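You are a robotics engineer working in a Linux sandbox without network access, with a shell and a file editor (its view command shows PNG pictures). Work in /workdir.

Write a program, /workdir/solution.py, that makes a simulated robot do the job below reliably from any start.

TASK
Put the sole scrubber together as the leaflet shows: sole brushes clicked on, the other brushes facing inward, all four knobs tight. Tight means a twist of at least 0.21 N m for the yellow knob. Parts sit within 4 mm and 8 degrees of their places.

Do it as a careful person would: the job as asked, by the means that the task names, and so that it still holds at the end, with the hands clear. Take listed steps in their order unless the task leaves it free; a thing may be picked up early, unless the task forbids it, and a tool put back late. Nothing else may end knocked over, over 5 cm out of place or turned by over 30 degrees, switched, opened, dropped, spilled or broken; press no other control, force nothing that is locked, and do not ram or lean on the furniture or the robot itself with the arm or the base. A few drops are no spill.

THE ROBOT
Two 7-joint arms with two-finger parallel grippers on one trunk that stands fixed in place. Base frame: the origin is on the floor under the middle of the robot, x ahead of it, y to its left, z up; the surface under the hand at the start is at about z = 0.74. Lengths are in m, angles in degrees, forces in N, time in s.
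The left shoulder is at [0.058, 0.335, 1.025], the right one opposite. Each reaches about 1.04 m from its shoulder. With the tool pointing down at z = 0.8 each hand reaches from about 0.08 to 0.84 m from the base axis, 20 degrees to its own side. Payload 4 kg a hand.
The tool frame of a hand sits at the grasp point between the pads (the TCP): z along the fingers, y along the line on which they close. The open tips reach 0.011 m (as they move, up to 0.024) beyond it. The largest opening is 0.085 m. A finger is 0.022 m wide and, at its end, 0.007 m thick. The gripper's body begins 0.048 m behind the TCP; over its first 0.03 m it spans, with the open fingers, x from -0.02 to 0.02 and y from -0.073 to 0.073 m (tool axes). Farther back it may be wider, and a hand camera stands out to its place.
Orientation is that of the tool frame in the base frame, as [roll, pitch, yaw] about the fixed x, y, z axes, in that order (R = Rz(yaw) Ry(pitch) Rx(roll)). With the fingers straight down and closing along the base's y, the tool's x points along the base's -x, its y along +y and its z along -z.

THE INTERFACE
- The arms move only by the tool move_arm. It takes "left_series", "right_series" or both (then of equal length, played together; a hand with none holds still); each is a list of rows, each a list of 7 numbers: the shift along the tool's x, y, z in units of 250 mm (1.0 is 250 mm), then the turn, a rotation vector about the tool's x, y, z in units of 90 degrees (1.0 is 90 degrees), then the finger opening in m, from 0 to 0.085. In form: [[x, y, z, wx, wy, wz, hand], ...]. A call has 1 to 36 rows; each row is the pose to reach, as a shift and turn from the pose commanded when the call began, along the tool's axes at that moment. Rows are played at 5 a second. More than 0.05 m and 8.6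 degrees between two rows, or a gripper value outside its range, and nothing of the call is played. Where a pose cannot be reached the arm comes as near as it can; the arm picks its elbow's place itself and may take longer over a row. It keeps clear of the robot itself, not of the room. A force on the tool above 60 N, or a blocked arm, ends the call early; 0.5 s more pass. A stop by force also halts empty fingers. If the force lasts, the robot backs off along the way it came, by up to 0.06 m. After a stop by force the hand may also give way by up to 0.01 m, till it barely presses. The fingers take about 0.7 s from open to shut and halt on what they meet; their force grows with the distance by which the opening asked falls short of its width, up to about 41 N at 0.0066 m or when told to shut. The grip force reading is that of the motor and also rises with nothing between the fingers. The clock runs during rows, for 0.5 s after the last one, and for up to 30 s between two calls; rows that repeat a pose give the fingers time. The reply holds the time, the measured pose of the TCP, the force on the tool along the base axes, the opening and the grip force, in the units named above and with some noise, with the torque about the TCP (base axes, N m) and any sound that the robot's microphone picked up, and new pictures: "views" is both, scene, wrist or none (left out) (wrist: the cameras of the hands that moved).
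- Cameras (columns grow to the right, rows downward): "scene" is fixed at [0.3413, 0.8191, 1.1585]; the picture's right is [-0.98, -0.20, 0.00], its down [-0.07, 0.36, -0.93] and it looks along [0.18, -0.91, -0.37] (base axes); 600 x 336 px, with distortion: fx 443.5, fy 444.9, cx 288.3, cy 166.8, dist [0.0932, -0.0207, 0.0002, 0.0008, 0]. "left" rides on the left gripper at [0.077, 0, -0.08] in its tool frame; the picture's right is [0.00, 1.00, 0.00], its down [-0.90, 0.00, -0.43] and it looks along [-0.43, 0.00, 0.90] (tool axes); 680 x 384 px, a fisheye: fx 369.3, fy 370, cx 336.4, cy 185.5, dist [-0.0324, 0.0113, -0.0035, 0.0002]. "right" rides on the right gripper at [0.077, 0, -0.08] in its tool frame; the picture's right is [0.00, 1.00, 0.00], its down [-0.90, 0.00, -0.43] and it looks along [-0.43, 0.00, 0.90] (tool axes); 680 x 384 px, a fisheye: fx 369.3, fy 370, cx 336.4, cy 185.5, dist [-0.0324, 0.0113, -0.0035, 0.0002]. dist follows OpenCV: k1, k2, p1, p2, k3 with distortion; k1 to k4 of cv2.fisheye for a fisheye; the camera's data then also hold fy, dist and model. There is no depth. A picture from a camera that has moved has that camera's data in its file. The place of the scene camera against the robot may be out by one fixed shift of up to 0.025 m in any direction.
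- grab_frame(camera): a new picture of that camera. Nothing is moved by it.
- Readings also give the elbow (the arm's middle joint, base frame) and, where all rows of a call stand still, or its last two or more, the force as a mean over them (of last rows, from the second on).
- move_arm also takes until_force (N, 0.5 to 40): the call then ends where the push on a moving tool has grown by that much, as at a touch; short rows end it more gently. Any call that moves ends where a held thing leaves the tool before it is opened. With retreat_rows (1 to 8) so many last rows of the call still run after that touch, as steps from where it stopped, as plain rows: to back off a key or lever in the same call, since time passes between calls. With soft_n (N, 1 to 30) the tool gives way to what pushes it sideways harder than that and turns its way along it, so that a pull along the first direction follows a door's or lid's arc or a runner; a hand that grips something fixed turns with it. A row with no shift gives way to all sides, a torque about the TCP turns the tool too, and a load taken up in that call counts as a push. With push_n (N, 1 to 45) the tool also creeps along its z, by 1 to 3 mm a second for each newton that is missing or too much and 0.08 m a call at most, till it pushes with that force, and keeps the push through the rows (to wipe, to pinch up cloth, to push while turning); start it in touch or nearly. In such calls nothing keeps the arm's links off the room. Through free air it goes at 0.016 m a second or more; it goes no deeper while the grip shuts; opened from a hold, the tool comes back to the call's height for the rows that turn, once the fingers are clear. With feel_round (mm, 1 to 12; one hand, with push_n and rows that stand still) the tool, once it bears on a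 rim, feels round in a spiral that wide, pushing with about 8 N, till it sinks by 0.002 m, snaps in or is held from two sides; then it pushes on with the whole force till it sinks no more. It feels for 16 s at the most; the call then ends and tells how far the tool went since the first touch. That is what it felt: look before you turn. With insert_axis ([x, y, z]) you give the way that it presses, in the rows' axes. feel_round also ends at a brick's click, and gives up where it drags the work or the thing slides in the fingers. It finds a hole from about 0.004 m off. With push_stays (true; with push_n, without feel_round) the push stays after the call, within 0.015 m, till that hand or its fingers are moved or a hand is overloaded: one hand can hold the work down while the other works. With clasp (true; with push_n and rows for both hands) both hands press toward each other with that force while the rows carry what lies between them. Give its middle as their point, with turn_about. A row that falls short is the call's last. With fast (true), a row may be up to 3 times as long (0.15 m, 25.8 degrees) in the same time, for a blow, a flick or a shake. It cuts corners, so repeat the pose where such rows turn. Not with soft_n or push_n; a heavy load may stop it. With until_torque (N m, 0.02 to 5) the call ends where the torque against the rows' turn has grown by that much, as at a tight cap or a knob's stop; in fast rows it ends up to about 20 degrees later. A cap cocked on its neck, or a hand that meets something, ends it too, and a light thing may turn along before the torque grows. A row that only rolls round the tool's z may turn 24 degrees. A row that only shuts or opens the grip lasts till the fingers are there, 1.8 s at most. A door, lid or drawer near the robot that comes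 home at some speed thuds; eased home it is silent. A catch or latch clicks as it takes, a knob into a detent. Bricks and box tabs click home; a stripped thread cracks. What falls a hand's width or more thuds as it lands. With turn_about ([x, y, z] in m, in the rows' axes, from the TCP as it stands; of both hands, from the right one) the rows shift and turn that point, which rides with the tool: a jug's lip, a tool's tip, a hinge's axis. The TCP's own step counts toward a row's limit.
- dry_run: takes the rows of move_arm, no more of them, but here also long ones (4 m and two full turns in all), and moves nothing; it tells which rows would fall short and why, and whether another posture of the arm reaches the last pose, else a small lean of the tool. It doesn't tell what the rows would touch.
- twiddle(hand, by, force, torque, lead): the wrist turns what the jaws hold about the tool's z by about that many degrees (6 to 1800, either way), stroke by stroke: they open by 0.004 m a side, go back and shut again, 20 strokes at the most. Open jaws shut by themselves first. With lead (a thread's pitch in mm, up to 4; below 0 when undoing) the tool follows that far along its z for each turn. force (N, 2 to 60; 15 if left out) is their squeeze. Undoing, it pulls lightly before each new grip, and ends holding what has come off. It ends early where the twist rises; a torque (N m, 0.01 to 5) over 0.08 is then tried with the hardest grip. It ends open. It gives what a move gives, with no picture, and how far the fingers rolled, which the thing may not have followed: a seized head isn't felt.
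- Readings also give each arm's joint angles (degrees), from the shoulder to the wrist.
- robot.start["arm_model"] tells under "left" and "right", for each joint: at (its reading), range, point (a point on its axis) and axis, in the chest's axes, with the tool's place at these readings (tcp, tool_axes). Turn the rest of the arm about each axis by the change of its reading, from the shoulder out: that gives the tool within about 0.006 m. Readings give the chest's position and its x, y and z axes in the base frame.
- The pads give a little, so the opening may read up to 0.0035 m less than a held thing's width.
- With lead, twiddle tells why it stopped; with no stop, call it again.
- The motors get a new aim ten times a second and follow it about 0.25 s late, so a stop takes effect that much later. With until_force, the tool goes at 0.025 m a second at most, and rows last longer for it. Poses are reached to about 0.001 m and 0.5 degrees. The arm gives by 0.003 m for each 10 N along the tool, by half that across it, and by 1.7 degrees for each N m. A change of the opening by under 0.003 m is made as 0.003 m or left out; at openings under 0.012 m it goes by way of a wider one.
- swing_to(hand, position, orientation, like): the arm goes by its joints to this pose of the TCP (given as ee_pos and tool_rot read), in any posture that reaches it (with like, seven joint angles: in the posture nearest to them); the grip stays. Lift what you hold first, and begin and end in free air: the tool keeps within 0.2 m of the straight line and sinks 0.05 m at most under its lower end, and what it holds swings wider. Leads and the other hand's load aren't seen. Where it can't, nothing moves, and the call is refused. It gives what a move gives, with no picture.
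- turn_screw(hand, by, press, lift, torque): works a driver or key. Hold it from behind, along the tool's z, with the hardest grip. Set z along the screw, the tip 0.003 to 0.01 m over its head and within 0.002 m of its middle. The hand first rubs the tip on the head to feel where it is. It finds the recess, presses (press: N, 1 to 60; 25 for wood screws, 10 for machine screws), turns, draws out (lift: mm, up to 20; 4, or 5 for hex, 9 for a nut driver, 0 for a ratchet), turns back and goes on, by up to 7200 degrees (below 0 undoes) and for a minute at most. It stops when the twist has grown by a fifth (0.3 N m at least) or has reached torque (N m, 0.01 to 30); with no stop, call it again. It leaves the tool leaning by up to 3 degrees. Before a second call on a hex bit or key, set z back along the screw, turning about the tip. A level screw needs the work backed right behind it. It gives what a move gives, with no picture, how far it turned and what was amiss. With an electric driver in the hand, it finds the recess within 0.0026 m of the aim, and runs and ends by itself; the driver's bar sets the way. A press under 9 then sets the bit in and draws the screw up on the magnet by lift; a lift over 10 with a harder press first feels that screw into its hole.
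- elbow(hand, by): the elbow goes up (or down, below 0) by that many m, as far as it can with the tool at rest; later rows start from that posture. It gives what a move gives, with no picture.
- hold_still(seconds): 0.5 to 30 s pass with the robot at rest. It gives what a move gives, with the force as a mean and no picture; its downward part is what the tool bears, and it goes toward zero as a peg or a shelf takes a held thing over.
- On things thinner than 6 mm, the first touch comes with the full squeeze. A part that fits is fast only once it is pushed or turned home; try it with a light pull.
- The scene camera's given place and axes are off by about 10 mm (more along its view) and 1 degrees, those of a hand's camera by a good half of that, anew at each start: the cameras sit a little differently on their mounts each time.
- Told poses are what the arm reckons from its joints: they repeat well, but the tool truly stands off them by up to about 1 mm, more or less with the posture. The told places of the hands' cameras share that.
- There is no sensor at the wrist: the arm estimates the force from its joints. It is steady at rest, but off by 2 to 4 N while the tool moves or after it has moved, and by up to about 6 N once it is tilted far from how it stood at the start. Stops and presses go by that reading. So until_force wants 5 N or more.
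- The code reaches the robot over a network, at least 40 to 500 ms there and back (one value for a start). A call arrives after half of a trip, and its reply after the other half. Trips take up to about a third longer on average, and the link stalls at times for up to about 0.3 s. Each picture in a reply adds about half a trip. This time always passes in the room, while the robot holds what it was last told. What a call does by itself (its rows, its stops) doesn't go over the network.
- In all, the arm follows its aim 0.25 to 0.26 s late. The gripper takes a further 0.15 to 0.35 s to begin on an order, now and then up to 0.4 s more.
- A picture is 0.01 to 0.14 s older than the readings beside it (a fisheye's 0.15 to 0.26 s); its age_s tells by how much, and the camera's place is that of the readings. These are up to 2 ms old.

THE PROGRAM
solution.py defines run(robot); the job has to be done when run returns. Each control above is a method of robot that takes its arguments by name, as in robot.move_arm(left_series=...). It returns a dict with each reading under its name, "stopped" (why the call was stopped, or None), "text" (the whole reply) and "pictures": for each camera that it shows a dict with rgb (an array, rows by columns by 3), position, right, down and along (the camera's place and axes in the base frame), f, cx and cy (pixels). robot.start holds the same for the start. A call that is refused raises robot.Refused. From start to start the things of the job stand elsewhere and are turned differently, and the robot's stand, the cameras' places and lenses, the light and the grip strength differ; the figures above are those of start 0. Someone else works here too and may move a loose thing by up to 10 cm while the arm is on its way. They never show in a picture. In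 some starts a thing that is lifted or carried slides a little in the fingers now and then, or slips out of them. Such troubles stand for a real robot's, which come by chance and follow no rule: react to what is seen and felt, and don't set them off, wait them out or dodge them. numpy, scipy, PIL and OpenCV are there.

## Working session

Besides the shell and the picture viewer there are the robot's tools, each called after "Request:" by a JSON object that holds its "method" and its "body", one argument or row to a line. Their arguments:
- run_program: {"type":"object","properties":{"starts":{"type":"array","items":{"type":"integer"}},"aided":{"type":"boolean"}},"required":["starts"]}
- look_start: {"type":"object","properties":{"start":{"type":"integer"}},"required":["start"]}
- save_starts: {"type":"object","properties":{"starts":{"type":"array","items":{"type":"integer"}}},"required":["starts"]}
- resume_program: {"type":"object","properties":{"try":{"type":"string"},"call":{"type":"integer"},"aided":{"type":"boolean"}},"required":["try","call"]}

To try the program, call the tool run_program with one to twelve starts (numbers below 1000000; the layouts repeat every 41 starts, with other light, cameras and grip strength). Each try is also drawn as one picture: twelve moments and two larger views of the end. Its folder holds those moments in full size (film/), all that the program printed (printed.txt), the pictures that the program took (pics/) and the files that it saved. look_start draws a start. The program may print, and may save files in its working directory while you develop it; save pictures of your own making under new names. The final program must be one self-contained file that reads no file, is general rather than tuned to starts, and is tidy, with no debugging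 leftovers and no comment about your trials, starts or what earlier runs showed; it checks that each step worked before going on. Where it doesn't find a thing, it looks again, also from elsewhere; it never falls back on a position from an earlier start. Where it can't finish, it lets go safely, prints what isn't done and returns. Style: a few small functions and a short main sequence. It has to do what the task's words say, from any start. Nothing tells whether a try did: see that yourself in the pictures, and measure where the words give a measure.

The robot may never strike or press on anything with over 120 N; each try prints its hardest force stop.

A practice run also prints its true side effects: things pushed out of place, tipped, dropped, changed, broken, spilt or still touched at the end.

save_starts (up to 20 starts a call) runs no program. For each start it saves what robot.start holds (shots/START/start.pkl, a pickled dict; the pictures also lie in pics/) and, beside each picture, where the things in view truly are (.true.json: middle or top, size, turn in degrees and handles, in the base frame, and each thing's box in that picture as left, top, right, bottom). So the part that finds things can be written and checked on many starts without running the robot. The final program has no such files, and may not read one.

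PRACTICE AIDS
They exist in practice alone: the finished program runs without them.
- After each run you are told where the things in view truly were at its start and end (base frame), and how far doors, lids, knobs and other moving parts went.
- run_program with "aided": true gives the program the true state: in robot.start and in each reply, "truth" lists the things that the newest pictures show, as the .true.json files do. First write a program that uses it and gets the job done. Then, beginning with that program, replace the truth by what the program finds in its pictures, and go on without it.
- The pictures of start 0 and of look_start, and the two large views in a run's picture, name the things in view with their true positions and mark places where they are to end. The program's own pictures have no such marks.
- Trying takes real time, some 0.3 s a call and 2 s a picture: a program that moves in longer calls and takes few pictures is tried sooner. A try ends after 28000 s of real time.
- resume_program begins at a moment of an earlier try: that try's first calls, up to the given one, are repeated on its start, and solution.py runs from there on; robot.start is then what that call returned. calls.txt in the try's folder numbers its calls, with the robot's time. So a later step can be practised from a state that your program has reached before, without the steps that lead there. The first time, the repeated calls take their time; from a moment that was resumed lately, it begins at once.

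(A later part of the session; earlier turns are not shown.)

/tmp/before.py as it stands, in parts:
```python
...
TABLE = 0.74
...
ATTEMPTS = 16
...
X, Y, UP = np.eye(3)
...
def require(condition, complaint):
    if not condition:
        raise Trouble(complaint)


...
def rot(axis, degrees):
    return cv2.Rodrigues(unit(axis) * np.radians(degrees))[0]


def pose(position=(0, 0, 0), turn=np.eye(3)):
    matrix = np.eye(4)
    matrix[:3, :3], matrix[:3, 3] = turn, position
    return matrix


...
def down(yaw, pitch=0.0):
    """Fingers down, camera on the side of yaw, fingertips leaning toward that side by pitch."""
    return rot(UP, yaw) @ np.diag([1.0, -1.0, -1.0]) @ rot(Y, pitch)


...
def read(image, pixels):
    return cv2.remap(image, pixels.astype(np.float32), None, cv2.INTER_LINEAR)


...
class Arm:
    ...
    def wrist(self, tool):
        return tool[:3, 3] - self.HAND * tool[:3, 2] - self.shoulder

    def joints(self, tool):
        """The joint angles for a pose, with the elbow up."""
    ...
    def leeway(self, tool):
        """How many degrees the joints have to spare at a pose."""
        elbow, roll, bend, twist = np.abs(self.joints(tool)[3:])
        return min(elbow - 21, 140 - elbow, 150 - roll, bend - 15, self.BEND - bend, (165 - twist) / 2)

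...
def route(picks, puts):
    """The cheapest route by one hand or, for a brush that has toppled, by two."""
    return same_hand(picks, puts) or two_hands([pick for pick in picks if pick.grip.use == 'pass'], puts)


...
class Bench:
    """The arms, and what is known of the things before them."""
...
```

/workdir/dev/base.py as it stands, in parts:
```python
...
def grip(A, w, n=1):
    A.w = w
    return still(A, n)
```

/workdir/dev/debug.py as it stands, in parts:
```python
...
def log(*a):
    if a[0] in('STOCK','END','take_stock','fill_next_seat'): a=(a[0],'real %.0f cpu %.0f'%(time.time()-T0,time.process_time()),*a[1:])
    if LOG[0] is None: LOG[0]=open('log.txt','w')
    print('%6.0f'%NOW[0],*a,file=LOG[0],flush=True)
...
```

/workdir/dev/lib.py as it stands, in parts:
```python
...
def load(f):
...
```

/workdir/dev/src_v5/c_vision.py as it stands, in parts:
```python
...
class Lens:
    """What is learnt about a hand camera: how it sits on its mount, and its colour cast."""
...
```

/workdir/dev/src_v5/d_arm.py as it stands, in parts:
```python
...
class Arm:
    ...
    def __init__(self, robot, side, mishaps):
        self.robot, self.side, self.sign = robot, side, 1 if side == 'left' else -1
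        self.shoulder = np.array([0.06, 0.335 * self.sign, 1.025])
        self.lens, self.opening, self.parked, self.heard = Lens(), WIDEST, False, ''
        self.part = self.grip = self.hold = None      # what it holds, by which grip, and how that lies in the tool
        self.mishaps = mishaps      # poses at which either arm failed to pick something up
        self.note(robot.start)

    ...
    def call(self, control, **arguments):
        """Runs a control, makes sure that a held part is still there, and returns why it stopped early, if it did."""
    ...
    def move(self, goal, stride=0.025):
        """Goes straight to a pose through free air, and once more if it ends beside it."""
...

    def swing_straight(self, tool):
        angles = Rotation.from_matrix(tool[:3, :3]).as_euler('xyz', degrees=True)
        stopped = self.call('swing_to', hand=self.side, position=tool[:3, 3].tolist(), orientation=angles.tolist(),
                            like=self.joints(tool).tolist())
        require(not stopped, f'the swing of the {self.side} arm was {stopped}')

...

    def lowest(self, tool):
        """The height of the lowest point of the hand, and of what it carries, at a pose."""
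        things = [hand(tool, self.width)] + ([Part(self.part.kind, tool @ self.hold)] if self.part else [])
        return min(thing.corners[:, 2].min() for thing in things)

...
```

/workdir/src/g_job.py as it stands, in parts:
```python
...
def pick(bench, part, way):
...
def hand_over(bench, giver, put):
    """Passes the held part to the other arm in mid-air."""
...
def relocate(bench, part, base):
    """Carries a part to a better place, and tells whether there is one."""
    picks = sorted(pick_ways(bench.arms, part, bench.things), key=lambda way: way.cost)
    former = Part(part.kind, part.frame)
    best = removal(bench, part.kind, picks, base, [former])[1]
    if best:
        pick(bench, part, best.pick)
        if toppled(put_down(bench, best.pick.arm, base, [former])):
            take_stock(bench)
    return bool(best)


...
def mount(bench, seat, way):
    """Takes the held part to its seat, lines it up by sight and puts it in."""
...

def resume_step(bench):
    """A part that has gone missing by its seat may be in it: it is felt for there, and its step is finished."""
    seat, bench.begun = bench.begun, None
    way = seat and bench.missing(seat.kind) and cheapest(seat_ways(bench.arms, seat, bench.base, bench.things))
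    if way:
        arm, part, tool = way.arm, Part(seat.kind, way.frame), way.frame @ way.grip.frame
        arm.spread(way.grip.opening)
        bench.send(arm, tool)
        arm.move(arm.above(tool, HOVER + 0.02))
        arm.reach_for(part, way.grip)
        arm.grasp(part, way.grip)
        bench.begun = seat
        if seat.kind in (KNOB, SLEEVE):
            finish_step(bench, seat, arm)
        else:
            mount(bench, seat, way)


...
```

```bash
cd /workdir && ls runs/048_start36/pics | grep -v json | sort -n | awk -F_ '$1>430 && $1<620' | tr '\n' ' '; cat src/b_parts.py
```

```text
437_right.png 440_right.png 448_right.png 451_right.png 458_right.png 461_right.png 464_right.png 472_left.png 485_left.png 488_left.png 499_right.png 514_left.png 516_left.png 518_left.png 520_left.png 523_right.png 525_right.png 528_right.png 530_right.png 533_left.png 535_left.png 537_left.png 539_left.png 542_right.png 544_right.png 546_right.png 548_right.png 553_left.png 556_left.png 567_right.png 579_left.png 581_left.png 583_left.png 586_left.png 589_right.png 591_right.png 593_right.png 595_right.png 598_left.png 600_left.png 602_left.png 604_left.png 607_right.png 609_right.png 611_right.png 614_right.png 618_left.png # ---------------------------------------------------------------- the parts

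class Solid:
    """An upright prism of one colour; its size and the middle of its underside are given in mm."""

    def __init__(self, colour, size, foot=(0, 0, 0), sides=4, facing=0):
        self.colour, self.half, self.facing = colour, np.array(size) / 2000, facing
        self.middle = np.array(foot) / 1000 + UP * self.half[2]
        angles = (np.arange(sides) + (sides == 4) / 2) * 2 * np.pi / sides
        ring = np.c_[np.cos(angles), np.sin(angles), 0 * angles] * (2 ** 0.5 if sides == 4 else 1)
        self.corners = self.middle + np.r_[ring - UP, ring + UP] * self.half
        grid = np.array(list(product(*(np.linspace(-1, 1, int(length / 6) + 2) for length in size))))
        skin = grid[np.abs(grid).max(1) == 1]
        if sides != 4:
            skin[:, :2] /= np.maximum(norm(skin[:, :2], axis=1), 1)[:, None]
        self.skin = self.middle + skin * self.half


def spot(colour, diameter, place):
    """A round patch on the top of a part or, at height 0, on its underside."""
    return Solid(colour, (diameter, diameter, 0), place, 12, 1 if place[2] else -1)


POSTS = [(x, y) for y in (40, -64) for x in (-94.5, 94.5)]
STUDS = [(0, 33), (0, -57)]
MODELS = {
    'base': [Solid('green', (224, 220, 13)), Solid('green', (111, 26, 39), (0, 93, 0)),
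             spot('hole', 12, (-47, -98, 13.5)), spot('hole', 12, (47, -98, 13.5)), spot('pale', 14, (0, -98, 13.5)),
             *[Solid(None, (8, 8, 104), (x, y, 0)) for x, y in POSTS]],
    'holder': [Solid('black', (108, 30, 20))],
    'cream sole brush': [Solid('cream', (29, 150, 14)), Solid('cream', (24, 145, 21), (0, 0, 12))],
    'black sole brush': [Solid('black', (29, 150, 13)), Solid('black', (23, 143, 21), (0, 0, 12))],
    'toe brush': [Solid('wood', (90, 13, 85)), Solid('red', (76, 18, 37), (0, -15.5, 42))],
    'sleeve': [spot('bore', 11, (0, 0, 38)), Solid(None, (20, 20, 38), sides=12)],
    'side brush': [Solid('wood', (22, 147, 39.5), (-14, 0, 0)), Solid('blue', (27, 136, 31), (11, 0, 4)),
                   *[spot('hole', 11, (-14, y, z)) for y in (-52, 52) for z in (0, 39.5)]],
    'knob': [Solid('yellow', (33, 33, 12), (0, 0, 7), 6), Solid('yellow', (21, 21, 7), sides=12),
             spot('hole', 9, (0, 0, 19)), spot('hole', 9, (0, 0, 0))],
}
BASE, HOLDER, CREAM, BLACK, TOE, SLEEVE, SIDE, KNOB = MODELS
FALLEN_SLEEVE = [Solid('shine', (13, 13, 38), (-4, 0, 0), 12), MODELS[SLEEVE][1]]      # it mirrors the ceiling
PERIOD = {HOLDER: 180, CREAM: 180, BLACK: 180, SLEEVE: 30, KNOB: 60}      # a turn that leaves it looking the same

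# The leaflet: each part, its place on the base, and how far it slides down into that place.
Seat = namedtuple('Seat', 'kind frame slide')
LEAFLET = [Seat(kind, pose(np.array(place) / 1000, rot(UP, yaw)), slide / 1000) for kind, place, yaw, slide in [
    (CREAM, (0, -12, 14), 0, 7),
    *[(BLACK, (x, -12, 14), 0, 7) for x in (47, -47)],
    (TOE, (0, 93, 18), 0, 22),
    *[(SLEEVE, (x, y, 14), 0, 90) for x, y in POSTS],
    *[(SIDE, (x, -12, 53), yaw, 51) for x, yaw in ((80.5, 180), (-80.5, 0))],
    *[(KNOB, (x, y, 100), 0, 4) for x, y in POSTS]]]


class Part:
    """A thing of a kind at a pose, and how many points of its outline were shown and hit when it was last seen."""

    def __init__(self, kind, frame, shape=None):
        self.kind, self.frame, self.shape = kind, frame, shape or MODELS[kind]
        self.hits = self.shown = 0

    @property
    def solids(self):
        return FALLEN_SLEEVE if self.kind == SLEEVE and self.frame[2, 2] < 0.7 else self.shape

    @property
    def match(self):
        return self.hits / max(self.shown, 1)

    @property
    def corners(self):
        return carry(self.frame, np.vstack([solid.corners for solid in self.solids]))

    @property
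    def skin(self):
        return carry(self.frame, np.vstack([solid.skin for solid in self.solids if not solid.facing]))

    @property
    def middle(self):
        corners = self.corners
        return (corners.min(0) + corners.max(0)) / 2

    def distance(self, points):
        """How near the points come to the boxes round its solids; below 0 inside."""
        local = self.frame[:3, :3].T @ np.reshape(points - self.frame[:3, 3], (-1, 3)).T
        return min((np.abs(local - solid.middle[:, None]) - solid.half[:, None]).max(0).min(initial=1)
                   for solid in self.solids)


def resting(kind, turn, place=(0, 0), floor=TABLE):
    """A part turned like that, on a floor (a toe brush only stands in its holder) with its middle over place."""
    part = Part(kind, pose(turn=turn))
    floor += 0.0035 * (kind == TOE and tilt(part.frame) < 1)
    part.frame[:3, 3] = *(place[:2] - part.middle[:2]), floor - part.corners[:, 2].min()
    return part


def toppled(part):
    return tilt(part.frame) > 35


def twins(kind, frame):
    """The poses in which a part lies just as it does in this one."""
    frames = [frame @ pose(turn=rot(UP, turn)) for turn in range(0, 360, PERIOD.get(kind, 360))]
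    if kind in (SLEEVE, SIDE) and abs(frame[2, 2]) < 0.7:
        frames += [twin @ turned(np.eye(4), X, 180, UP * 0.0195) for twin in frames]
    return frames


def finger_reach(opening):
    """How far the fingertips stand beyond the TCP."""
    return 0.057 * np.sqrt(1 - ((opening / 2 - 0.0055) / 0.057) ** 2) - 0.033


@lru_cache(maxsize=None)
def hand_solids(millimetres):
    """Boxes round a gripper at that opening: six for the fingers, then its palm, wrist, camera and plug."""
    half, tip = millimetres / 2, finger_reach(millimetres / 1000) * 1000
    knuckle = max(half + 32, 50)
    finger = [(22, half + 9, tip - 20, tip), (24, half + 15, tip - 40, tip - 20), (38, knuckle, -48, tip - 40)]
    return [*[Solid(None, (width, outer - half, front - back), (0, side * (outer + half) / 2, back))
              for width, outer, back, front in finger for side in (1, -1)],
            Solid(None, (40, 2 * max(knuckle, 60), 120), (0, 0, -168)),
            Solid(None, (84, 84, 180), (0, 0, -248)), Solid(None, (60, 50, 62), (70, 0, -130)),
            Solid(None, (24, 46, 46), (-50, 0, -127))]


def hand(tool, opening):
    return Part('hand', tool, hand_solids(round(opening * 1000)))


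# ---------------------------------------------------------------- rests and grips

# A way to lie on the table, upright first: the part's turn, the solids that show from above, and how to pinch it:
# the hand's yaw, the width between the pads, how high the fingertips end, and where, from the part's middle (mm).
Rest = namedtuple('Rest', 'turn telling yaw width lowest places', defaults=[(0,), 0, 0, 0, ()])
UPRIGHT, ENDS = np.eye(3), [(0, 48), (0, -48)]
RESTS = {
    BASE: [Rest(UPRIGHT)],
    HOLDER: [Rest(UPRIGHT)],
    CREAM: [Rest(UPRIGHT, (0,), 90, 28, 4, [(0, 0), (0, 12), (0, -12)]),
            Rest(rot(Y, 96), (0, 1), 90, 35, 6, ENDS), Rest(rot(Y, 180), (0,), 90, 28, 12, ENDS)],
    TOE: [Rest(UPRIGHT, (0, 1), 0, 32, 58, [(x, 0) for x in (0, 20, -20, 31, -31)]),
          Rest(rot(X, 90)), Rest(rot(X, 67)), Rest(rot(X, -90), (0, 1), 0, 37, 15, [(22, 18), (-22, 18)])],
    SLEEVE: [Rest(UPRIGHT, (0,), 0, 20, 21, [(0, 0)]), Rest(rot(Y, 90), (0,), 0, 20, 1.5, [(0, 0)])],
    SIDE: [Rest(UPRIGHT, (0, 1), 90, 50, 12, [(0, 0), (0, 15), (0, -15)]),
           Rest(rot(Y, 90), (0,), 90, 40, 18, ENDS), Rest(rot(Y, -90), (1,), 90, 40, 6, ENDS)],
    KNOB: [Rest(UPRIGHT, (0,), 90, 31, 4, [(0, 0)]), Rest(rot(Y, 63), (0, 1), 0, 31, 2, [(2, 0)]),
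           Rest(rot(Y, 90), (0, 1), 0, 31, 1.5, [(7, 0)]), Rest(rot(X, 90), (0, 1), 90, 31, 1.5, [(0, -7)]),
           Rest(rot(Y, 180), (0,), 90, 31, 1.5, [(0, 2), (0, -2)])],
}
RESTS[BLACK] = RESTS[CREAM]
TOE_BACK = 0.007      # from the middle of the toe brush's plate to its back

# A grip: the tool's pose in the part's frame, the width between the pads, the opening on the way in, a cost, what it is
# good for (to 'mount' the part, to 'pass' it to the other hand, or only to 'move' it), and how the pads square it up.
Grip = namedtuple('Grip', 'frame width opening cost use squaring', defaults=[np.eye(4)])


@lru_cache(maxsize=None)
def pinches(kind, number):
    """Grips from above on a part in one of its rests, straight down or leaning round the line of closing."""
    rest, small = RESTS[kind][number], kind in (KNOB, SLEEVE)
    model, width, grips = resting(kind, rest.turn if small else rest.turn.round()), rest.width / 1000, []
    use, room = ('move' if small else 'pass', 0.014) if number else ('mount', 0.01)
    pitches = (0, 20, -20, 40, -40, 50, -50) if number else (0, 10, -10, 20, -20, 30, -30, 42, -42)
    for pitch, place, flip in product(pitches, rest.places, (0, 180)):
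        turn = down(rest.yaw + flip, pitch)
        pad = np.array([*place, rest.lowest + np.abs(turn[2]) @ (11, 0, 10)]) / 1000 + UP * TABLE
        tool = pose(pad - turn[:, 2] * (finger_reach(width) - 0.01), turn)
        if Part('hand', tool, hand_solids(rest.width)[6:]).distance(model.skin) > 0.004:
            frame = inv(model.frame) @ tool
            cost = (180 - tilt(frame)) / 10 if use == 'move' else abs(pitch) / 30 + 0.3 * any(place)
            grips.append(Grip(frame, width, width + room, cost, use))
    return grips


@lru_cache(maxsize=None)
def makeshifts(kind):
    """Pinches for moving an upright brush that is far off or hemmed in: askew, high up or near an end."""
    grips = []
    for grip, roll in product(pinches(kind, 0)[:2], (10, -10, 20, -20)):
        slope, askew = np.sin(np.radians(abs(roll))), turned(np.eye(4), X, roll, UP * 0.012)
        frame = shifted(grip.frame @ askew, UP * slope * 0.025)
        grips.append(Grip(frame, grip.width + slope * 0.008, grip.opening + slope * 0.03, 2 + abs(roll) / 10, 'move', askew))
    for grip, (along, up) in product(pinches(kind, 0)[::3] if kind != TOE else [], ((0, 0.014), (0.04, 0), (-0.04, 0))):
        grips.append(grip._replace(frame=shifted(grip.frame, (0, along, up)), cost=grip.cost + 2, use='move'))
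    return grips


@lru_cache(maxsize=None)
def spans():
    """Grips on the back of the toe brush, across its whole length, which the fingers only just span."""
    return [Grip(pose((x, TOE_BACK - 0.009 + finger_reach(WIDEST), 0.0425), rot(X, -90) @ down(yaw)),
                 WIDEST, WIDEST, 1 + abs(x) * 80, 'pass') for x in (0, 0.008, -0.008, 0.016, -0.016) for yaw in (0, 180)]


def grips_on(part):
    """The grips of the rest that the part's pose is nearest to."""
    number = int(np.argmax([rest.turn[2] @ part.frame[2, :3] for rest in RESTS[part.kind]]))
    if part.kind in (KNOB, SLEEVE):
        return pinches(part.kind, number)
    if part.kind == TOE and number in (1, 2):
        return spans() + pinches(TOE, 0) + makeshifts(TOE)
    return pinches(part.kind, number) if number else pinches(part.kind, 0) + makeshifts(part.kind)
```

```bash
cd /workdir && python3 -c "
import cv2,numpy as np,glob,json
d='runs/048_start36/pics/'
fs=['553_left','556_left','567_right','598_left','618_left','611_right']
ims=[cv2.imread(d+f+'.png') for f in fs]
for im,f in zip(ims,fs): cv2.putText(im,f,(5,16),0,0.5,(0,0,255),1)
cv2.imwrite('dev/a.png',np.vstack([np.hstack(ims[i:i+2]) for i in range(0,6,2)]))
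for f in fs[:3]: print(open(d+f+'.json').read().replace('\n','').replace('  ','')[:500])"; sed -n 120,160p dev/debug.py; cat src/a_head.py
```

```text
{"position": [0.6893, 0.2358, 0.9827], "right": [1.0, -0.0073, -0.0005], "down": [-0.0037, -0.5683, 0.8228], "along": [-0.0062, -0.8228, -0.5683], "f": 369.3, "cx": 336.4, "cy": 185.5, "fy": 370.0, "dist": [-0.0324, 0.0113, -0.0035, 0.0002], "model": "fisheye", "age_s": 0.177}
{"position": [0.6886, 0.2354, 0.8537], "right": [1.0, -0.0081, -0.0003], "down": [-0.0043, -0.5684, 0.8228], "along": [-0.0068, -0.8228, -0.5684], "f": 369.3, "cx": 336.4, "cy": 185.5, "fy": 370.0, "dist": [-0.0324, 0.0113, -0.0035, 0.0002], "model": "fisheye", "age_s": 0.168}
{"position": [0.6597, -0.1647, 1.1625], "right": [-0.0003, -0.7071, -0.7071], "down": [-0.9015, -0.3058, 0.3062], "along": [-0.4326, 0.6375, -0.6375], "f": 369.3, "cx": 336.4, "cy": 185.5, "fy": 370.0, "dist": [-0.0324, 0.0113, -0.0035, 0.0002], "model": "fisheye", "age_s": 0.22}
_run=run
def run(robot):
    np.set_printoptions(precision=4,suppress=True,linewidth=200)
    try: _run(Spy(robot))
    except KeyboardInterrupt: print('dev stop')
    except Exception: log(traceback.format_exc()); print(traceback.format_exc()[-400:])
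    finally:
        for p in PICS: p['rgb']=cv2.imencode('.png',p['rgb'])[1] if False else None
        if B[0] and B[0].base: log('END',*['\n        FIN %s %s'%(p.kind,err(p,alltruth())) for p in []])
        pickle.dump(PICS,open('pics.pkl','wb')); pickle.dump(STATES,open('states.pkl','wb'))
"""Puts the sole scrubber together with two arms, in the order of its leaflet."""
from collections import namedtuple
from functools import lru_cache
from itertools import islice, permutations, product, takewhile

import cv2
import numpy as np
from numpy.linalg import inv, norm
from scipy.spatial.transform import Rotation

TABLE = 0.74
HOVER = 0.857       # what hangs above this height clears the posts
CARRY = 0.87        # parts are carried over the bench at this height
TRANSIT = 0.93      # swings begin and end above this height
WIDEST = 0.085
STEEPEST = 124      # fingers that work on the bench point at least so many degrees away from straight up
LEAD = 0.00125      # how far a knob sinks in a turn
ATTEMPTS = 16
FLOORS = TABLE + np.array([0, 0.014, 0.047])      # the table, the base's plate, the bristles of the sole brushes on it
X, Y, UP = np.eye(3)
ANY_WAY = np.eye(6)      # the three shifts and three turns that a fit may make
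ON_TABLE, NO_WAY = ANY_WAY[:, [0, 1, 5]], ANY_WAY[:, :0]


class Trouble(Exception):
    """A step did not work out."""


def require(condition, complaint):
    if not condition:
        raise Trouble(complaint)


# ---------------------------------------------------------------- geometry

def unit(vector):
    return np.asarray(vector, float) / max(norm(vector), 1e-9)


def rot(axis, degrees):
    return cv2.Rodrigues(unit(axis) * np.radians(degrees))[0]


def pose(position=(0, 0, 0), turn=np.eye(3)):
    matrix = np.eye(4)
    matrix[:3, :3], matrix[:3, 3] = turn, position
    return matrix


def carry(frame, points):
    return np.asarray(points) @ frame[:3, :3].T + frame[:3, 3]


def shifted(frame, shift):
    return pose(frame[:3, 3] + shift, frame[:3, :3])


def backed(tool, distance):
    return shifted(tool, -distance * tool[:3, 2])


def turned(frame, axis, degrees, about):
    """The frame turned round an axis through a point."""
    return pose(about, rot(axis, degrees)) @ shifted(frame, -about)


def turn_between(a, b):
    return np.degrees(norm(cv2.Rodrigues(a[:3, :3].T @ b[:3, :3])[0]))


def between(a, b, share):
    """The pose that share of the way from one pose to another."""
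    turn = cv2.Rodrigues(a[:3, :3].T @ b[:3, :3])[0]
    return pose(a[:3, 3] * (1 - share) + b[:3, 3] * share, a[:3, :3] @ cv2.Rodrigues(turn * share)[0])


def gap(a, b):
    return norm(a[:3, 3] - b[:3, 3])


def tilt(frame):
    return np.degrees(np.arccos(np.clip(frame[2, 2], -1, 1)))


def heading(frame):
    return np.degrees(np.arctan2(frame[1, 0], frame[0, 0]))


def down(yaw, pitch=0.0):
    """Fingers down, camera on the side of yaw, fingertips leaning toward that side by pitch."""
    return rot(UP, yaw) @ np.diag([1.0, -1.0, -1.0]) @ rot(Y, pitch)


def ways_of(tool, numbers):
    """Some of the shifts along a tool's axes (0 to 2) and of the turns round them (3 to 5)."""
    return np.kron(np.eye(2), tool[:3, :3])[:, numbers]


def ramp(value, low, high):
    return np.clip((value - low) / (high - low), 0, 1)
```

View /workdir/dev/a.png

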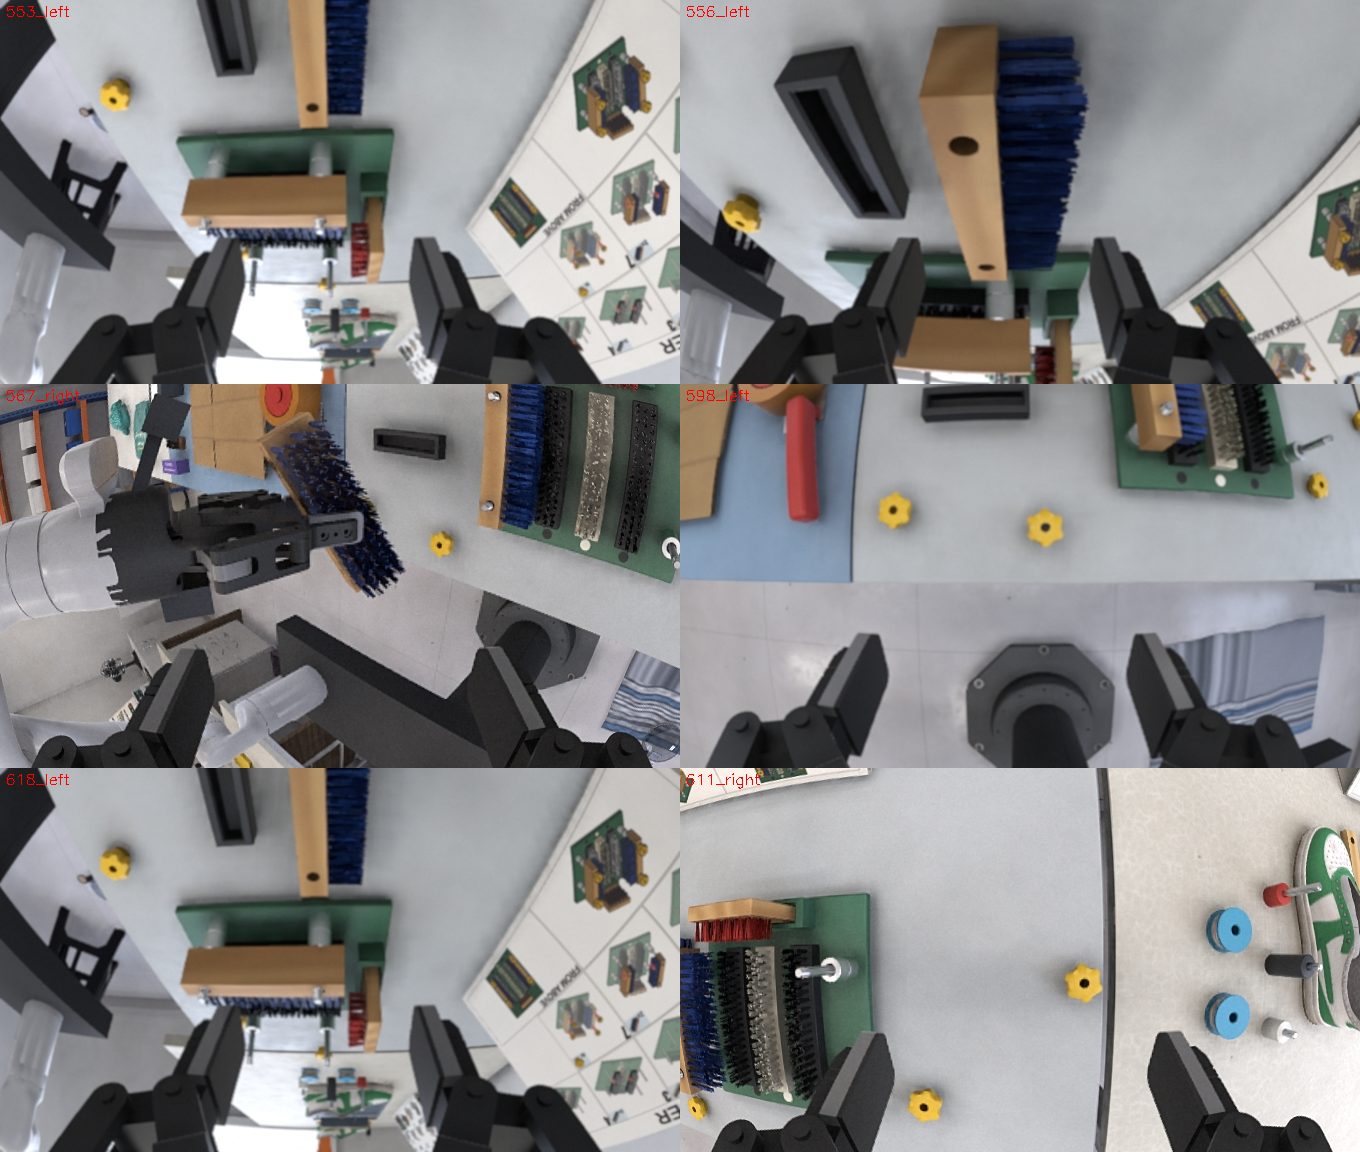

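```bash
cd /workdir && cat > /tmp/extra.py <<'EOF'
RESUME[0]=dict(where='stock',n=556,filled=[0,1,2,3,4,5,6,7,9],begun=None,base=pose((0.64,-0.13,TABLE),rot(UP,-89)).tolist(),holders=[pose((0.579,0.056,TABLE),rot(UP,65)).tolist()],loose=[],area=[[0.488,-0.36],[0.73,0.21]],arms=[([0]*len(Lens().offset),np.array(Lens().white).tolist(),0.085,False)]*2)
QUICK[0]=True; ATTEMPTS=1
_ss=Arm.swing_straight
def ss(a,tool):
    try: return _ss(a,tool)
    except a.robot.Refused:
        log('GOAL',a.side,tool[:3,3],'joints',a.joints(tool).round(),'from',a.tool[:3,3],a.joints(a.tool).round(),'wrist',norm(a.wrist(tool)),'leeway',a.leeway(tool))
        log('GOALMAT',tool.tolist())
        steps=inv(a.tool)@np.array([tool]); turns=Rotation.from_matrix(steps[:,:3,:3]).as_rotvec(degrees=True)
        rows=np.c_[steps[:,:3,3]/.25,turns/90,[a.opening]]
        log('DRY',a.robot.r.dry_run(**{a.side+'_series':rows.tolist()})['text'])
        raise
Arm.swing_straight=ss
EOF
grep -n "class Lens" -A14 src/c_vision.py; ./make.sh dev "$(cat /tmp/extra.py)"
```

```text
3:class Lens:
4-    """What is learnt about a hand camera: how it sits on its mount, and its colour cast."""
5-
6-    def __init__(self):
7-        self.offset, self.white = np.zeros(6), None
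8-
9-
10-class View:
11-    """One picture of a hand camera, as maps of how much each pixel shows each colour."""
12-
13-    def __init__(self, picture, lens, gripper):
14-        self.picture, self.lens = picture, lens
15-        self.told = np.array([picture['right'], picture['down'], picture['along']], float).T
16-        self.free = np.ones(picture['rgb'].shape[:2], np.float32)
17-        for solid in gripper.solids[:7]:
1706 solution.py
```

```bash
cd /workdir && grep -n "white" src/c_vision.py; sed -i 's/np.array(Lens().white).tolist()/[1,1,1]/' /tmp/extra.py; cat >> /tmp/extra.py <<'EOF'
_i3=Bench.__init__
def i3(b,r):
    _i3(b,r)
    for a in b.arms: a.lens=Lens()
    b.keep=b.area; b.area=None
Bench.__init__=i3
_ts2=take_stock
def take_stock(b):
    _ts2(b); b.area=b.keep
EOF
./make.sh dev "$(cat /tmp/extra.py)"
```

```text
7:        self.offset, self.white = np.zeros(6), None
45:        if self.lens.white is None:
46:            self.lens.white = self.table_colour(logs)
47:        logs -= self.lens.white
1715 solution.py
```

Request:
{"method": "resume_program", "body": {
  "try": "048_start36",
  "call": 556,
  "aided": true
}}

```text
start 36: the program ran to its end; ended at 1502 s after 48 calls; force stops 0; side effects: none; picture: runs/049_start36/film.png
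truly, at the start (base frame, m): scrubber base middle [0.673, -0.121, 0.792], turned -91.0 degrees; red toe brush middle [0.579, 0.056, 0.782], turned 65.0 degrees; blue side brush middle [0.731, -0.288, 0.76], turned -93.0 degrees; blue side brush middle [0.803, -0.386, 0.76], turned -95.0 degrees; spacer sleeve middle [0.498, -0.018, 0.759], turned 7.0 degrees; spacer sleeve middle [0.502, 0.109, 0.759], turned 7.0 degrees; spacer sleeve middle [0.596, -0.382, 0.759], turned -178.0 degrees; spacer sleeve middle [0.654, -0.376, 0.759], turned -105.0 degrees; black sole brush middle [0.82, -0.055, 0.758], turned -178.0 degrees; cream sole brush middle [0.672, 0.189, 0.758], turned -96.0 degrees; black sole brush middle [0.79, 0.105, 0.758], turned -92.0 degrees; yellow knob middle [0.506, 0.188, 0.75], turned -35.0 degrees; yellow knob middle [0.488, 0.05, 0.75], turned -149.0 degrees; yellow knob middle [0.671, -0.437, 0.75], turned -20.0 degrees; yellow knob middle [0.554, -0.293, 0.75], turned -44.0 degrees; lace spool middle [0.635, -0.59, 0.752], turned 90.0 degrees
truly, at the end (base frame, m): scrubber base middle [0.64, -0.13, 0.792], turned -89.0 degrees; red toe brush middle [0.723, -0.127, 0.8], turned -89.0 degrees; blue side brush middle [0.627, -0.051, 0.813], turned -89.0 degrees; blue side brush middle [0.688, 0.099, 0.76], turned 0.0 degrees; spacer sleeve middle [0.678, -0.035, 0.773], turned 128.0 degrees; spacer sleeve middle [0.575, -0.038, 0.773], turned -21.0 degrees; spacer sleeve middle [0.683, -0.223, 0.773], turned 92.0 degrees; spacer sleeve middle [0.579, -0.225, 0.773], turned -167.0 degrees; black sole brush middle [0.629, -0.178, 0.772], turned -88.0 degrees; cream sole brush middle [0.628, -0.131, 0.772], turned -88.0 degrees; black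 sole brush middle [0.627, -0.084, 0.772], turned -89.0 degrees; yellow knob middle [0.506, 0.188, 0.75], turned -35.0 degrees; yellow knob middle [0.488, 0.05, 0.75], turned -149.0 degrees; yellow knob middle [0.671, -0.437, 0.75], turned -20.0 degrees; yellow knob middle [0.554, -0.293, 0.75], turned -44.0 degrees; brown carton back bottom flap middle [0.554, 0.555, 0.751], turned to 0.0 degrees (shut 90.0, open 0.0)
truly, parts that move: brown carton back bottom flap turns from 90 (shut) to 0 (open) degrees: 0 at the start, 0 to 0 on the way, 0 at the end; brown carton right bottom flap turns from 90 (shut) to 0 (open) degrees: -0 at the start, -0 to -0 on the way, -0 at the end
it found no way there; nothing moved
Not done: side brush, knob, knob, knob, knob
```

```bash
cd /workdir && sed -n '/CHOSE/,/free_hands/p' runs/049_start36/log.txt | cut -c1-420
```

```text
  1436 CHOSE side brush [0.689 0.099 0.76 ] left p30 left p30 cost 3.4
  1436 pick side brush
  1441    #575 move_ l  [0.3602, 0.5001, 1.0999] [-180, 0, 30] w 0.0605 F [0, 0, -1] J [5, 0, 0]  
  1448    #576 swing r  [0.36, -0.5, 1.1003] [180, 0, -30] w 0.0853 F [2, 3, 2] J [5, 0, 0]  
  1453    #577 swing l  [0.6892, 0.1314, 0.9512] [180, 30, 90] w 0.0605 F [0, -1, -2] J [0, -31, -86]  
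  1453    #578 look l pic8
  1453 CHECK side brush moved 1.3 -1.0,0.3,0.0 y-0 t-1 m0.88/116 
  1455    #579 move_ l  [0.6873, 0.1324, 0.8784] [-180, 30, 90] w 0.0605 F [0, -1, -3] J [0, -32, -81]  
  1456    #580 move_ l  [0.6877, 0.1324, 0.823] [-180, 30, 90] w 0.0605 F [0, -1, -2] J [-1, -33, -78]  
  1456    #581 look l pic9
  1456 CHECK side brush moved 0.4 -1.1,0.7,0.0 y0 t-1 m0.94/193 
  1458    #582 move_ l  [0.6871, 0.1242, 0.8107] [180, 30, 90] w 0.0605 F [1, -2, -2] J [-1, -34, -77]  
  1461    #583 move_ l {'until_force': 6} [0.6881, 0.1057, 0.7749] [-180, 30, 90] w 0.0605 F [1, -1, -2] J [-2, -34, -77]  
  1462    #584 move_ l  [0.6883, 0.1058, 0.7753] [-180, 30, 90] w 0.05 F [1, -1, -2] J [-2, -34, -77]  
  1464    #585 move_ l  [0.6883, 0.1052, 0.9052] [-180, 30, 90] w 0.05 F [0, 0, -4] J [0, -32, -85]  
  1464 mount side brush
  1465    #586 move_ l  [0.6883, 0.106, 0.9655] [-180, 30, 90] w 0.05 F [2, -3, -3] J [1, -32, -90]  
  1465 REFUSED swing_to it found no way there; nothing moved
  1465 GOAL left [ 0.6251 -0.2119  0.9656] joints [ 53.  62.   0.  25.  25.  75. 123.] from [0.6883 0.106  0.9655] [  7.  51.   0.  50. -31.  78. -91.] wrist 0.71753670600101 leeway 4.303373330113537
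  1465 GOALMAT [[-0.8658024833378593, -0.022688024623764957, 0.4998712968201594, 0.6251158905866019], [-0.01964840568586735, 0.9997425936403186, 0.011344012311882486, -0.21185005056233894], [-0.4999999999999999, 2.266824078923313e-33, -0.8660254037844387, 0.9656437105356966], [0.0, 0.0, 0.0, 1.0]]
  1465 DRY left hand would fall short: row 1 (row 1: joint 7 at its end (1 is at the shoulder); short by 0.063 m and 18.0 degrees; another posture of the arm reaches the last pose)
  1470    #588 swing l  [0.5205, 0.1997, 1.0598] [180, 0, 0] w 0.05 F [3, -1, -3] J [-1, 0, -16]  
  1470 REFUSED swing_to it found no way there; nothing moved
  1470 GOAL left [ 0.6251 -0.2119  0.9656] joints [ 53.  62.   0.  25.  25.  75. 123.] from [0.5205 0.1997 1.0598] [ 16.  24.   0.  74.  -0.  83. -16.] wrist 0.71753670600101 leeway 4.303373330113537
  1470 GOALMAT [[-0.8658024833378593, -0.022688024623764957, 0.4998712968201594, 0.6251158905866019], [-0.01964840568586735, 0.9997425936403186, 0.011344012311882486, -0.21185005056233894], [-0.4999999999999999, 2.266824078923313e-33, -0.8660254037844387, 0.9656437105356966], [0.0, 0.0, 0.0, 1.0]]
  1470 DRY every row is in reach
  1470 free_hands
```

```bash
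cd /workdir && cat dev/t16.py dev/t17.py; grep -c REFUSED runs/*/log.txt | grep -v ":0"; python3 dev/t16.py 2>&1 | tail -50
```

```text
import pickle,glob,numpy as np
rows=[]
for d in sorted(glob.glob('/workdir/runs/04[2456]*')):
    P=pickle.load(open(d+'/pics.pkl','rb'))
    for p in P[::-1]:
        T={t['name']:t for t in p['truth'] or []}
        if 'red toe brush' in T and 'scrubber base' in T:
            b,t=T['scrubber base'],T['red toe brush']; a=np.radians(b['yaw']); R=np.array([[np.cos(a),np.sin(a),0],[-np.sin(a),np.cos(a),0],[0,0,1]])
            print(d[-7:],(R@(np.array(t['centre'])-b['centre'])*1000).round(1),'yaw',round(t['yaw']-b['yaw'],1),'tilt',t['tilt'],end=' | '); last=t; break
print(); print(last); print(b)
import pickle,glob,numpy as np,re
for d in sorted(glob.glob('/workdir/runs/04[2456]*')):
    P=pickle.load(open(d+'/pics.pkl','rb')); L=open(d+'/log.txt').read().split('\n')
    i=[k for k,l in enumerate(L) if 'SEATED toe' in l][-1]; n=int(re.search(r'pic(\d+)',L[i-1]).group(1))
    seq=[]
    for p in P[n:]:
        T={t['name']:t for t in p['truth'] or []}
        if 'red toe brush' in T and (not seq or seq[-1]!=T['red toe brush']['tilt']): seq.append(T['red toe brush']['tilt'])
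    j=[k for k,l in enumerate(L[:i]) if 'SLID toe' in l][-1]
    rot=re.findall(r'\[(-?\d+), (-?\d+), (-?\d+)\] w ([\d.]+) F (\[[^\]]*\])',L[j-1])[0]
    pre=[t for t in P[n-1]['truth'] if 'toe' in t['name']]
    print(d[-2:],seq,rot[:3],rot[4],L[j].split('True')[1],'round' if 'feel_round' in L[j-2] else '', 'yawbase',[t['yaw'] for t in P[n]['truth'] if 'base' in t['name']])
runs/031_start23/log.txt:16
runs/034_start23/log.txt:7
runs/035_start19/log.txt:1
runs/036_start27/log.txt:1
runs/044_start49/log.txt:1
runs/049_start36/log.txt:2
start43 [ 0.6 83.   8. ] yaw 0.0 tilt 0 | start45 [-1. 83.  8.] yaw 0.0 tilt 0 | start47 [-0.6 83.   8. ] yaw -1.0 tilt 0 | start48 [ 1. 81.  8.] yaw 0.0 tilt 5 | start49 [-1.6 83.6  8. ] yaw 0.0 tilt 0 | start50 [ 0.8 81.   8. ] yaw 0.0 tilt 5 | start52 [ 1.3 84.   8. ] yaw -1.0 tilt 0 | start53 [ 1. 84.  8.] yaw 0.0 tilt 0 | start54 [-1.8 81.2  8. ] yaw 0.0 tilt 5 | start55 [ 0.9 83.   8. ] yaw 0.0 tilt 0 | start56 [ 1.2 81.   8. ] yaw 0.0 tilt 4 | start58 [-0.7 81.2  8. ] yaw 0.0 tilt 5 | start59 [-1.2 80.1  8. ] yaw 0.0 tilt 4 | start60 [ 2.4 84.   8. ] yaw 0.0 tilt 0 | start61 [-0.4 83.   8. ] yaw -1.0 tilt 0 | start62 [-1. 83.  8.] yaw 0.0 tilt 0 | start64 [ 1.2 81.1  8. ] yaw 0.0 tilt 5 | start65 [-0.8 82.4  8. ] yaw 0.0 tilt 0 | start66 [-1.6 83.2  8. ] yaw 0.0 tilt 0 | start67 [ 1.3 83.   8. ] yaw 0.0 tilt 0 | start68 [-0.3 83.3  8. ] yaw 0.0 tilt 0 | start70 [ 0.8 81.   8. ] yaw 0.0 tilt 5 | start83 [-0.8 83.4  8. ] yaw 0.0 tilt 0 | start85 [ 1. 83.  8.] yaw 0.0 tilt 0 | start92 [-0.3 83.1  8. ] yaw 0.0 tilt 0 | start97 [ 0.8 83.   8. ] yaw 0.0 tilt 0 | 
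{'name': 'red toe brush', 'centre': [0.705, -0.074, 0.8], 'size': [0.09, 0.032, 0.085], 'yaw': -102.0, 'tilt': 0, 'foot_top_z': [0.758, 0.843]}
{'name': 'scrubber base', 'centre': [0.624, -0.056, 0.792], 'size': [0.225, 0.22, 0.104], 'yaw': -102.0, 'tilt': 0, 'foot_top_z': [0.74, 0.844]}
```

```bash
cd /workdir && ls shots/0/pics start0/pics; python3 -c "
import json,glob
for f in glob.glob('shots/0/pics/*scene*.true.json'):
    T=json.load(open(f))
    for t in (T if isinstance(T,list) else T.get('things',T)): print(json.dumps(t)[:420])
"; cat dev/common.py
```

```text
shots/0/pics:
000_left.json
000_left.png
000_left.true.json
000_right.json
000_right.png
000_right.true.json
000_scene.json
000_scene.png
000_scene.true.json

start0/pics:
000_left.json
000_left.png
000_right.json
000_right.png
000_scene.json
000_scene.png
{"name": "scrubber base", "centre": [0.565, 0.0, 0.792], "size": [0.225, 0.22, 0.104], "yaw": -92.0, "tilt": 0, "foot_top_z": [0.74, 0.844], "box": [199, 156, 328, 247]}
{"name": "red toe brush", "centre": [0.452, 0.184, 0.756], "size": [0.09, 0.032, 0.085], "yaw": 87.0, "tilt": 90, "foot_top_z": [0.74, 0.772], "box": [279, 241, 339, 285]}
{"name": "blue side brush", "centre": [0.591, -0.2, 0.76], "size": [0.05, 0.148, 0.04], "yaw": -96.0, "tilt": 1, "foot_top_z": [0.74, 0.78], "box": [245, 164, 305, 189]}
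{"name": "blue side brush", "centre": [0.555, -0.29, 0.76], "size": [0.05, 0.148, 0.04], "yaw": -101.0, "tilt": 1, "foot_top_z": [0.74, 0.78], "box": [268, 153, 324, 177]}
{"name": "spacer sleeve", "centre": [0.413, 0.073, 0.759], "size": [0.021, 0.02, 0.039], "yaw": -18.0, "tilt": 0, "foot_top_z": [0.74, 0.779], "box": [333, 221, 345, 245]}
{"name": "spacer sleeve", "centre": [0.427, 0.294, 0.759], "size": [0.021, 0.02, 0.039], "yaw": 124.0, "tilt": 0, "foot_top_z": [0.74, 0.779], "box": [309, 290, 324, 322]}
{"name": "spacer sleeve", "centre": [0.393, -0.076, 0.759], "size": [0.021, 0.02, 0.039], "yaw": 144.0, "tilt": 0, "foot_top_z": [0.74, 0.779], "box": [348, 190, 359, 211]}
{"name": "spacer sleeve", "centre": [0.456, -0.186, 0.759], "size": [0.021, 0.02, 0.039], "yaw": 54.0, "tilt": 0, "foot_top_z": [0.74, 0.779], "box": [325, 172, 334, 190]}
{"name": "black sole brush", "centre": [0.721, 0.108, 0.758], "size": [0.028, 0.15, 0.036], "yaw": -9.0, "tilt": 0, "foot_top_z": [0.74, 0.776], "box": [148, 206, 204, 259]}
{"name": "cream sole brush", "centre": [0.697, 0.294, 0.758], "size": [0.028, 0.15, 0.036], "yaw": 87.0, "tilt": 0, "foot_top_z": [0.74, 0.776], "box": [92, 269, 191, 312]}
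{"name": "black sole brush", "centre": [0.646, 0.23, 0.758], "size": [0.028, 0.15, 0.036], "yaw": 99.0, "tilt": 0, "foot_top_z": [0.74, 0.776], "box": [142, 255, 236, 283]}
{"name": "yellow knob", "centre": [0.408, -0.015, 0.75], "size": [0.033, 0.029, 0.02], "yaw": 108.0, "tilt": 0, "foot_top_z": [0.74, 0.76], "box": [337, 209, 352, 223]}
{"name": "yellow knob", "centre": [0.368, 0.289, 0.75], "size": [0.033, 0.029, 0.02], "yaw": 4.0, "tilt": 0, "foot_top_z": [0.74, 0.76], "box": [347, 302, 369, 325]}
{"name": "yellow knob", "centre": [0.411, -0.287, 0.75], "size": [0.033, 0.029, 0.02], "yaw": 41.0, "tilt": 0, "foot_top_z": [0.74, 0.76], "box": [344, 166, 357, 176]}
{"name": "yellow knob", "centre": [0.718, -0.195, 0.75], "size": [0.033, 0.029, 0.02], "yaw": -89.0, "tilt": 0, "foot_top_z": [0.74, 0.76], "box": [222, 172, 235, 182]}
{"name": "red tape gun", "centre": [0.547, 0.424, 0.769], "size": [0.307, 0.125, 0.058], "yaw": 10.0, "tilt": 0, "foot_top_z": [0.74, 0.798], "handles": [[0.458, 0.391, 0.769]], "box": [87, 305, 331, 340]}
np.set_printoptions(precision=4,suppress=True,linewidth=200)
def kind_of(name):
    for k in MODELS:
        if k in name and 'leaflet' not in name: return k
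LOCAL={BASE:(0,0,.052),CREAM:(0,0,.018),BLACK:(0,0,.018),TOE:(0,-.010,.0425),SLEEVE:(0,0,.0195),SIDE:(0,0,.02),KNOB:(0,0,.01),HOLDER:(0,0,.013)}
def true_part(t):
    R=rot(UP,t['yaw']+30*(t['kind']==KNOB))@rot(X,t['tilt'] if t['kind']==TOE else 0)
    return Part(t['kind'],pose(np.array(t['centre'])-R@LOCAL[t['kind']],R))
def error(p,T):
    c=carry(p.frame,LOCAL[p.kind]); S=[t for t in T if kind_of(t['name'])==p.kind]
    if not S: return np.full(3,np.nan),np.nan,np.nan
    t=min(S,key=lambda t:np.linalg.norm(t['centre']-c)); per=PERIOD.get(p.kind,360)
    dy=(heading(p.frame)-t['yaw']-30*(p.kind==KNOB)+per/2)%per-per/2
    return (c-t['centre'])*1000, (0 if p.kind==SLEEVE else dy), tilt(p.frame)-t['tilt']
def err(p,T):
    e,y,t=error(p,T); return '%.1f,%.1f,%.1f y%.0f t%.0f m%.2f/%d'%(*e,y,t,p.match,p.shown)
def overlay(v,parts,z=3,reach=4):
    im=cv2.resize(v.picture['rgb'][...,::-1],None,fx=z,fy=z,interpolation=cv2.INTER_CUBIC)
    m=cv2.resize(v.free,None,fx=z,fy=z)<.5; im[m]=im[m]//2+40
    for p in parts:
        P,N,M=edge_misses(v,p,parts,reach); U=v.pixels(P)
        for u,n,m in zip(U,N,M):
            cv2.circle(im,tuple(np.round((u+.5)*z-.5).astype(int)),1,(0,255,0) if abs(m)<2 else (0,0,255),-1)
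    return im
```

```bash
cd /workdir && python3 - <<'EOF'
import re
p='src/d_arm.py'; s=open(p).read()
old=s[s.index("    def swing_straight(self, tool):"):s.index("    def lowest(self, tool):")]
new='''    def swings_to(self, tool):
        """Goes to a pose by its joints, and tells whether it found a way."""
        angles = Rotation.from_matrix(tool[:3, :3]).as_euler('xyz', degrees=True)
        try:
            stopped = self.call('swing_to', hand=self.side, position=tool[:3, 3].tolist(), orientation=angles.tolist(),
                                like=self.joints(tool).tolist())
        except self.robot.Refused:
            return False
        require(not stopped, f'the swing of the {self.side} arm was {stopped}')
        return True

    def swing(self, tool):
        """Goes to a pose by its joints; failing that by way of an easy pose, and if need be straight from there."""
        if not self.swings_to(tool):
            require(self.swings_to(pose((0.52, 0.2 * self.sign, 1.06), down(0))), f'the {self.side} arm finds no way')
            if not self.swings_to(tool):
                self.move(tool)

'''
s=s.replace(old,new)
s=s.replace("# poses at which either arm failed to pick something up","# poses at which either arm failed to pick up or to mount something")
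open(p,'w').write(s)
p='src/g_job.py'; s=open(p).read()
old='''            pick(bench, part, best.pick)
            if best.put.arm is not best.pick.arm:
                hand_over(bench, best.pick.arm, best.put)
            return mount(bench, seat, best.put)
'''
assert old in s
s=s.replace(old,"            return deliver(bench, part, seat, best)\n")
s=s.replace('''def resume_step(bench):''','''def deliver(bench, part, seat, route):
    """Picks a part up and mounts it; a way to its seat that leaves the part in the hand is noted as a mishap."""
    pick(bench, part, route.pick)
    try:
        if route.put.arm is not route.pick.arm:
            hand_over(bench, route.pick.arm, route.put)
        mount(bench, seat, route.put)
    finally:
        if any(arm.part for arm in bench.arms):
            route.put.arm.mishaps.append(route.put.frame @ route.put.grip.frame)


def resume_step(bench):'''.replace('route','plan'))
open(p,'w').write(s)
EOF
diff -r dev/src_v5 src
cat > /tmp/extra.py <<'EOF'
RESUME[0]=dict(where='stock',n=556,filled=[0,1,2,3,4,5,6,7,9],begun=None,base=pose((0.64,-0.13,TABLE),rot(UP,-89)).tolist(),holders=[pose((0.579,0.056,TABLE),rot(UP,65)).tolist()],loose=[],area=[[0.488,-0.36],[0.73,0.21]],arms=[([0]*6,[1,1,1],0.085,False)]*2)
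QUICK[0]=True; ATTEMPTS=3
_i3=Bench.__init__
def i3(b,r):
    _i3(b,r)
    for a in b.arms: a.lens=Lens()
    b.keep=b.area; b.area=None
Bench.__init__=i3
_ts2=take_stock
def take_stock(b):
    _ts2(b); b.area=b.keep
STOP[0]=lambda name,b: name=='mount'
EOF
./make.sh dev "$(cat /tmp/extra.py)"
```

```text
diff -r dev/src_v5/d_arm.py src/d_arm.py
11c11
<         self.mishaps = mishaps      # poses at which either arm failed to pick something up
---
>         self.mishaps = mishaps      # poses at which either arm failed to pick up or to mount something
105c105,106
<     def swing_straight(self, tool):
---
>     def swings_to(self, tool):
>         """Goes to a pose by its joints, and tells whether it found a way."""
107,108c108,112
<         stopped = self.call('swing_to', hand=self.side, position=tool[:3, 3].tolist(), orientation=angles.tolist(),
<                             like=self.joints(tool).tolist())
---
>         try:
>             stopped = self.call('swing_to', hand=self.side, position=tool[:3, 3].tolist(), orientation=angles.tolist(),
>                                 like=self.joints(tool).tolist())
>         except self.robot.Refused:
>             return False
109a114
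>         return True
112,117c117,121
<         """Goes to a pose by its joints, by way of an easy pose if there is no direct way."""
<         try:
<             self.swing_straight(tool)
<         except self.robot.Refused:
<             self.swing_straight(pose((0.52, 0.2 * self.sign, 1.06), down(0)))
<             self.swing_straight(tool)
---
>         """Goes to a pose by its joints; failing that by way of an easy pose, and if need be straight from there."""
>         if not self.swings_to(tool):
>             require(self.swings_to(pose((0.52, 0.2 * self.sign, 1.06), down(0))), f'the {self.side} arm finds no way')
>             if not self.swings_to(tool):
>                 self.move(tool)
diff -r dev/src_v5/g_job.py src/g_job.py
287a288,299
> def deliver(bench, part, seat, plan):
>     """Picks a part up and mounts it; a way to its seat that leaves the part in the hand is noted as a mishap."""
>     pick(bench, part, plan.pick)
>     try:
>         if plan.put.arm is not plan.pick.arm:
>             hand_over(bench, plan.pick.arm, plan.put)
>         mount(bench, seat, plan.put)
>     finally:
>         if any(arm.part for arm in bench.arms):
>             plan.put.arm.mishaps.append(plan.put.frame @ plan.put.grip.frame)
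> 
> 
312,315c324
<             pick(bench, part, best.pick)
<             if best.put.arm is not best.pick.arm:
<                 hand_over(bench, best.pick.arm, best.put)
<             return mount(bench, seat, best.put)
---
>             return deliver(bench, part, seat, best)
1718 solution.py
```

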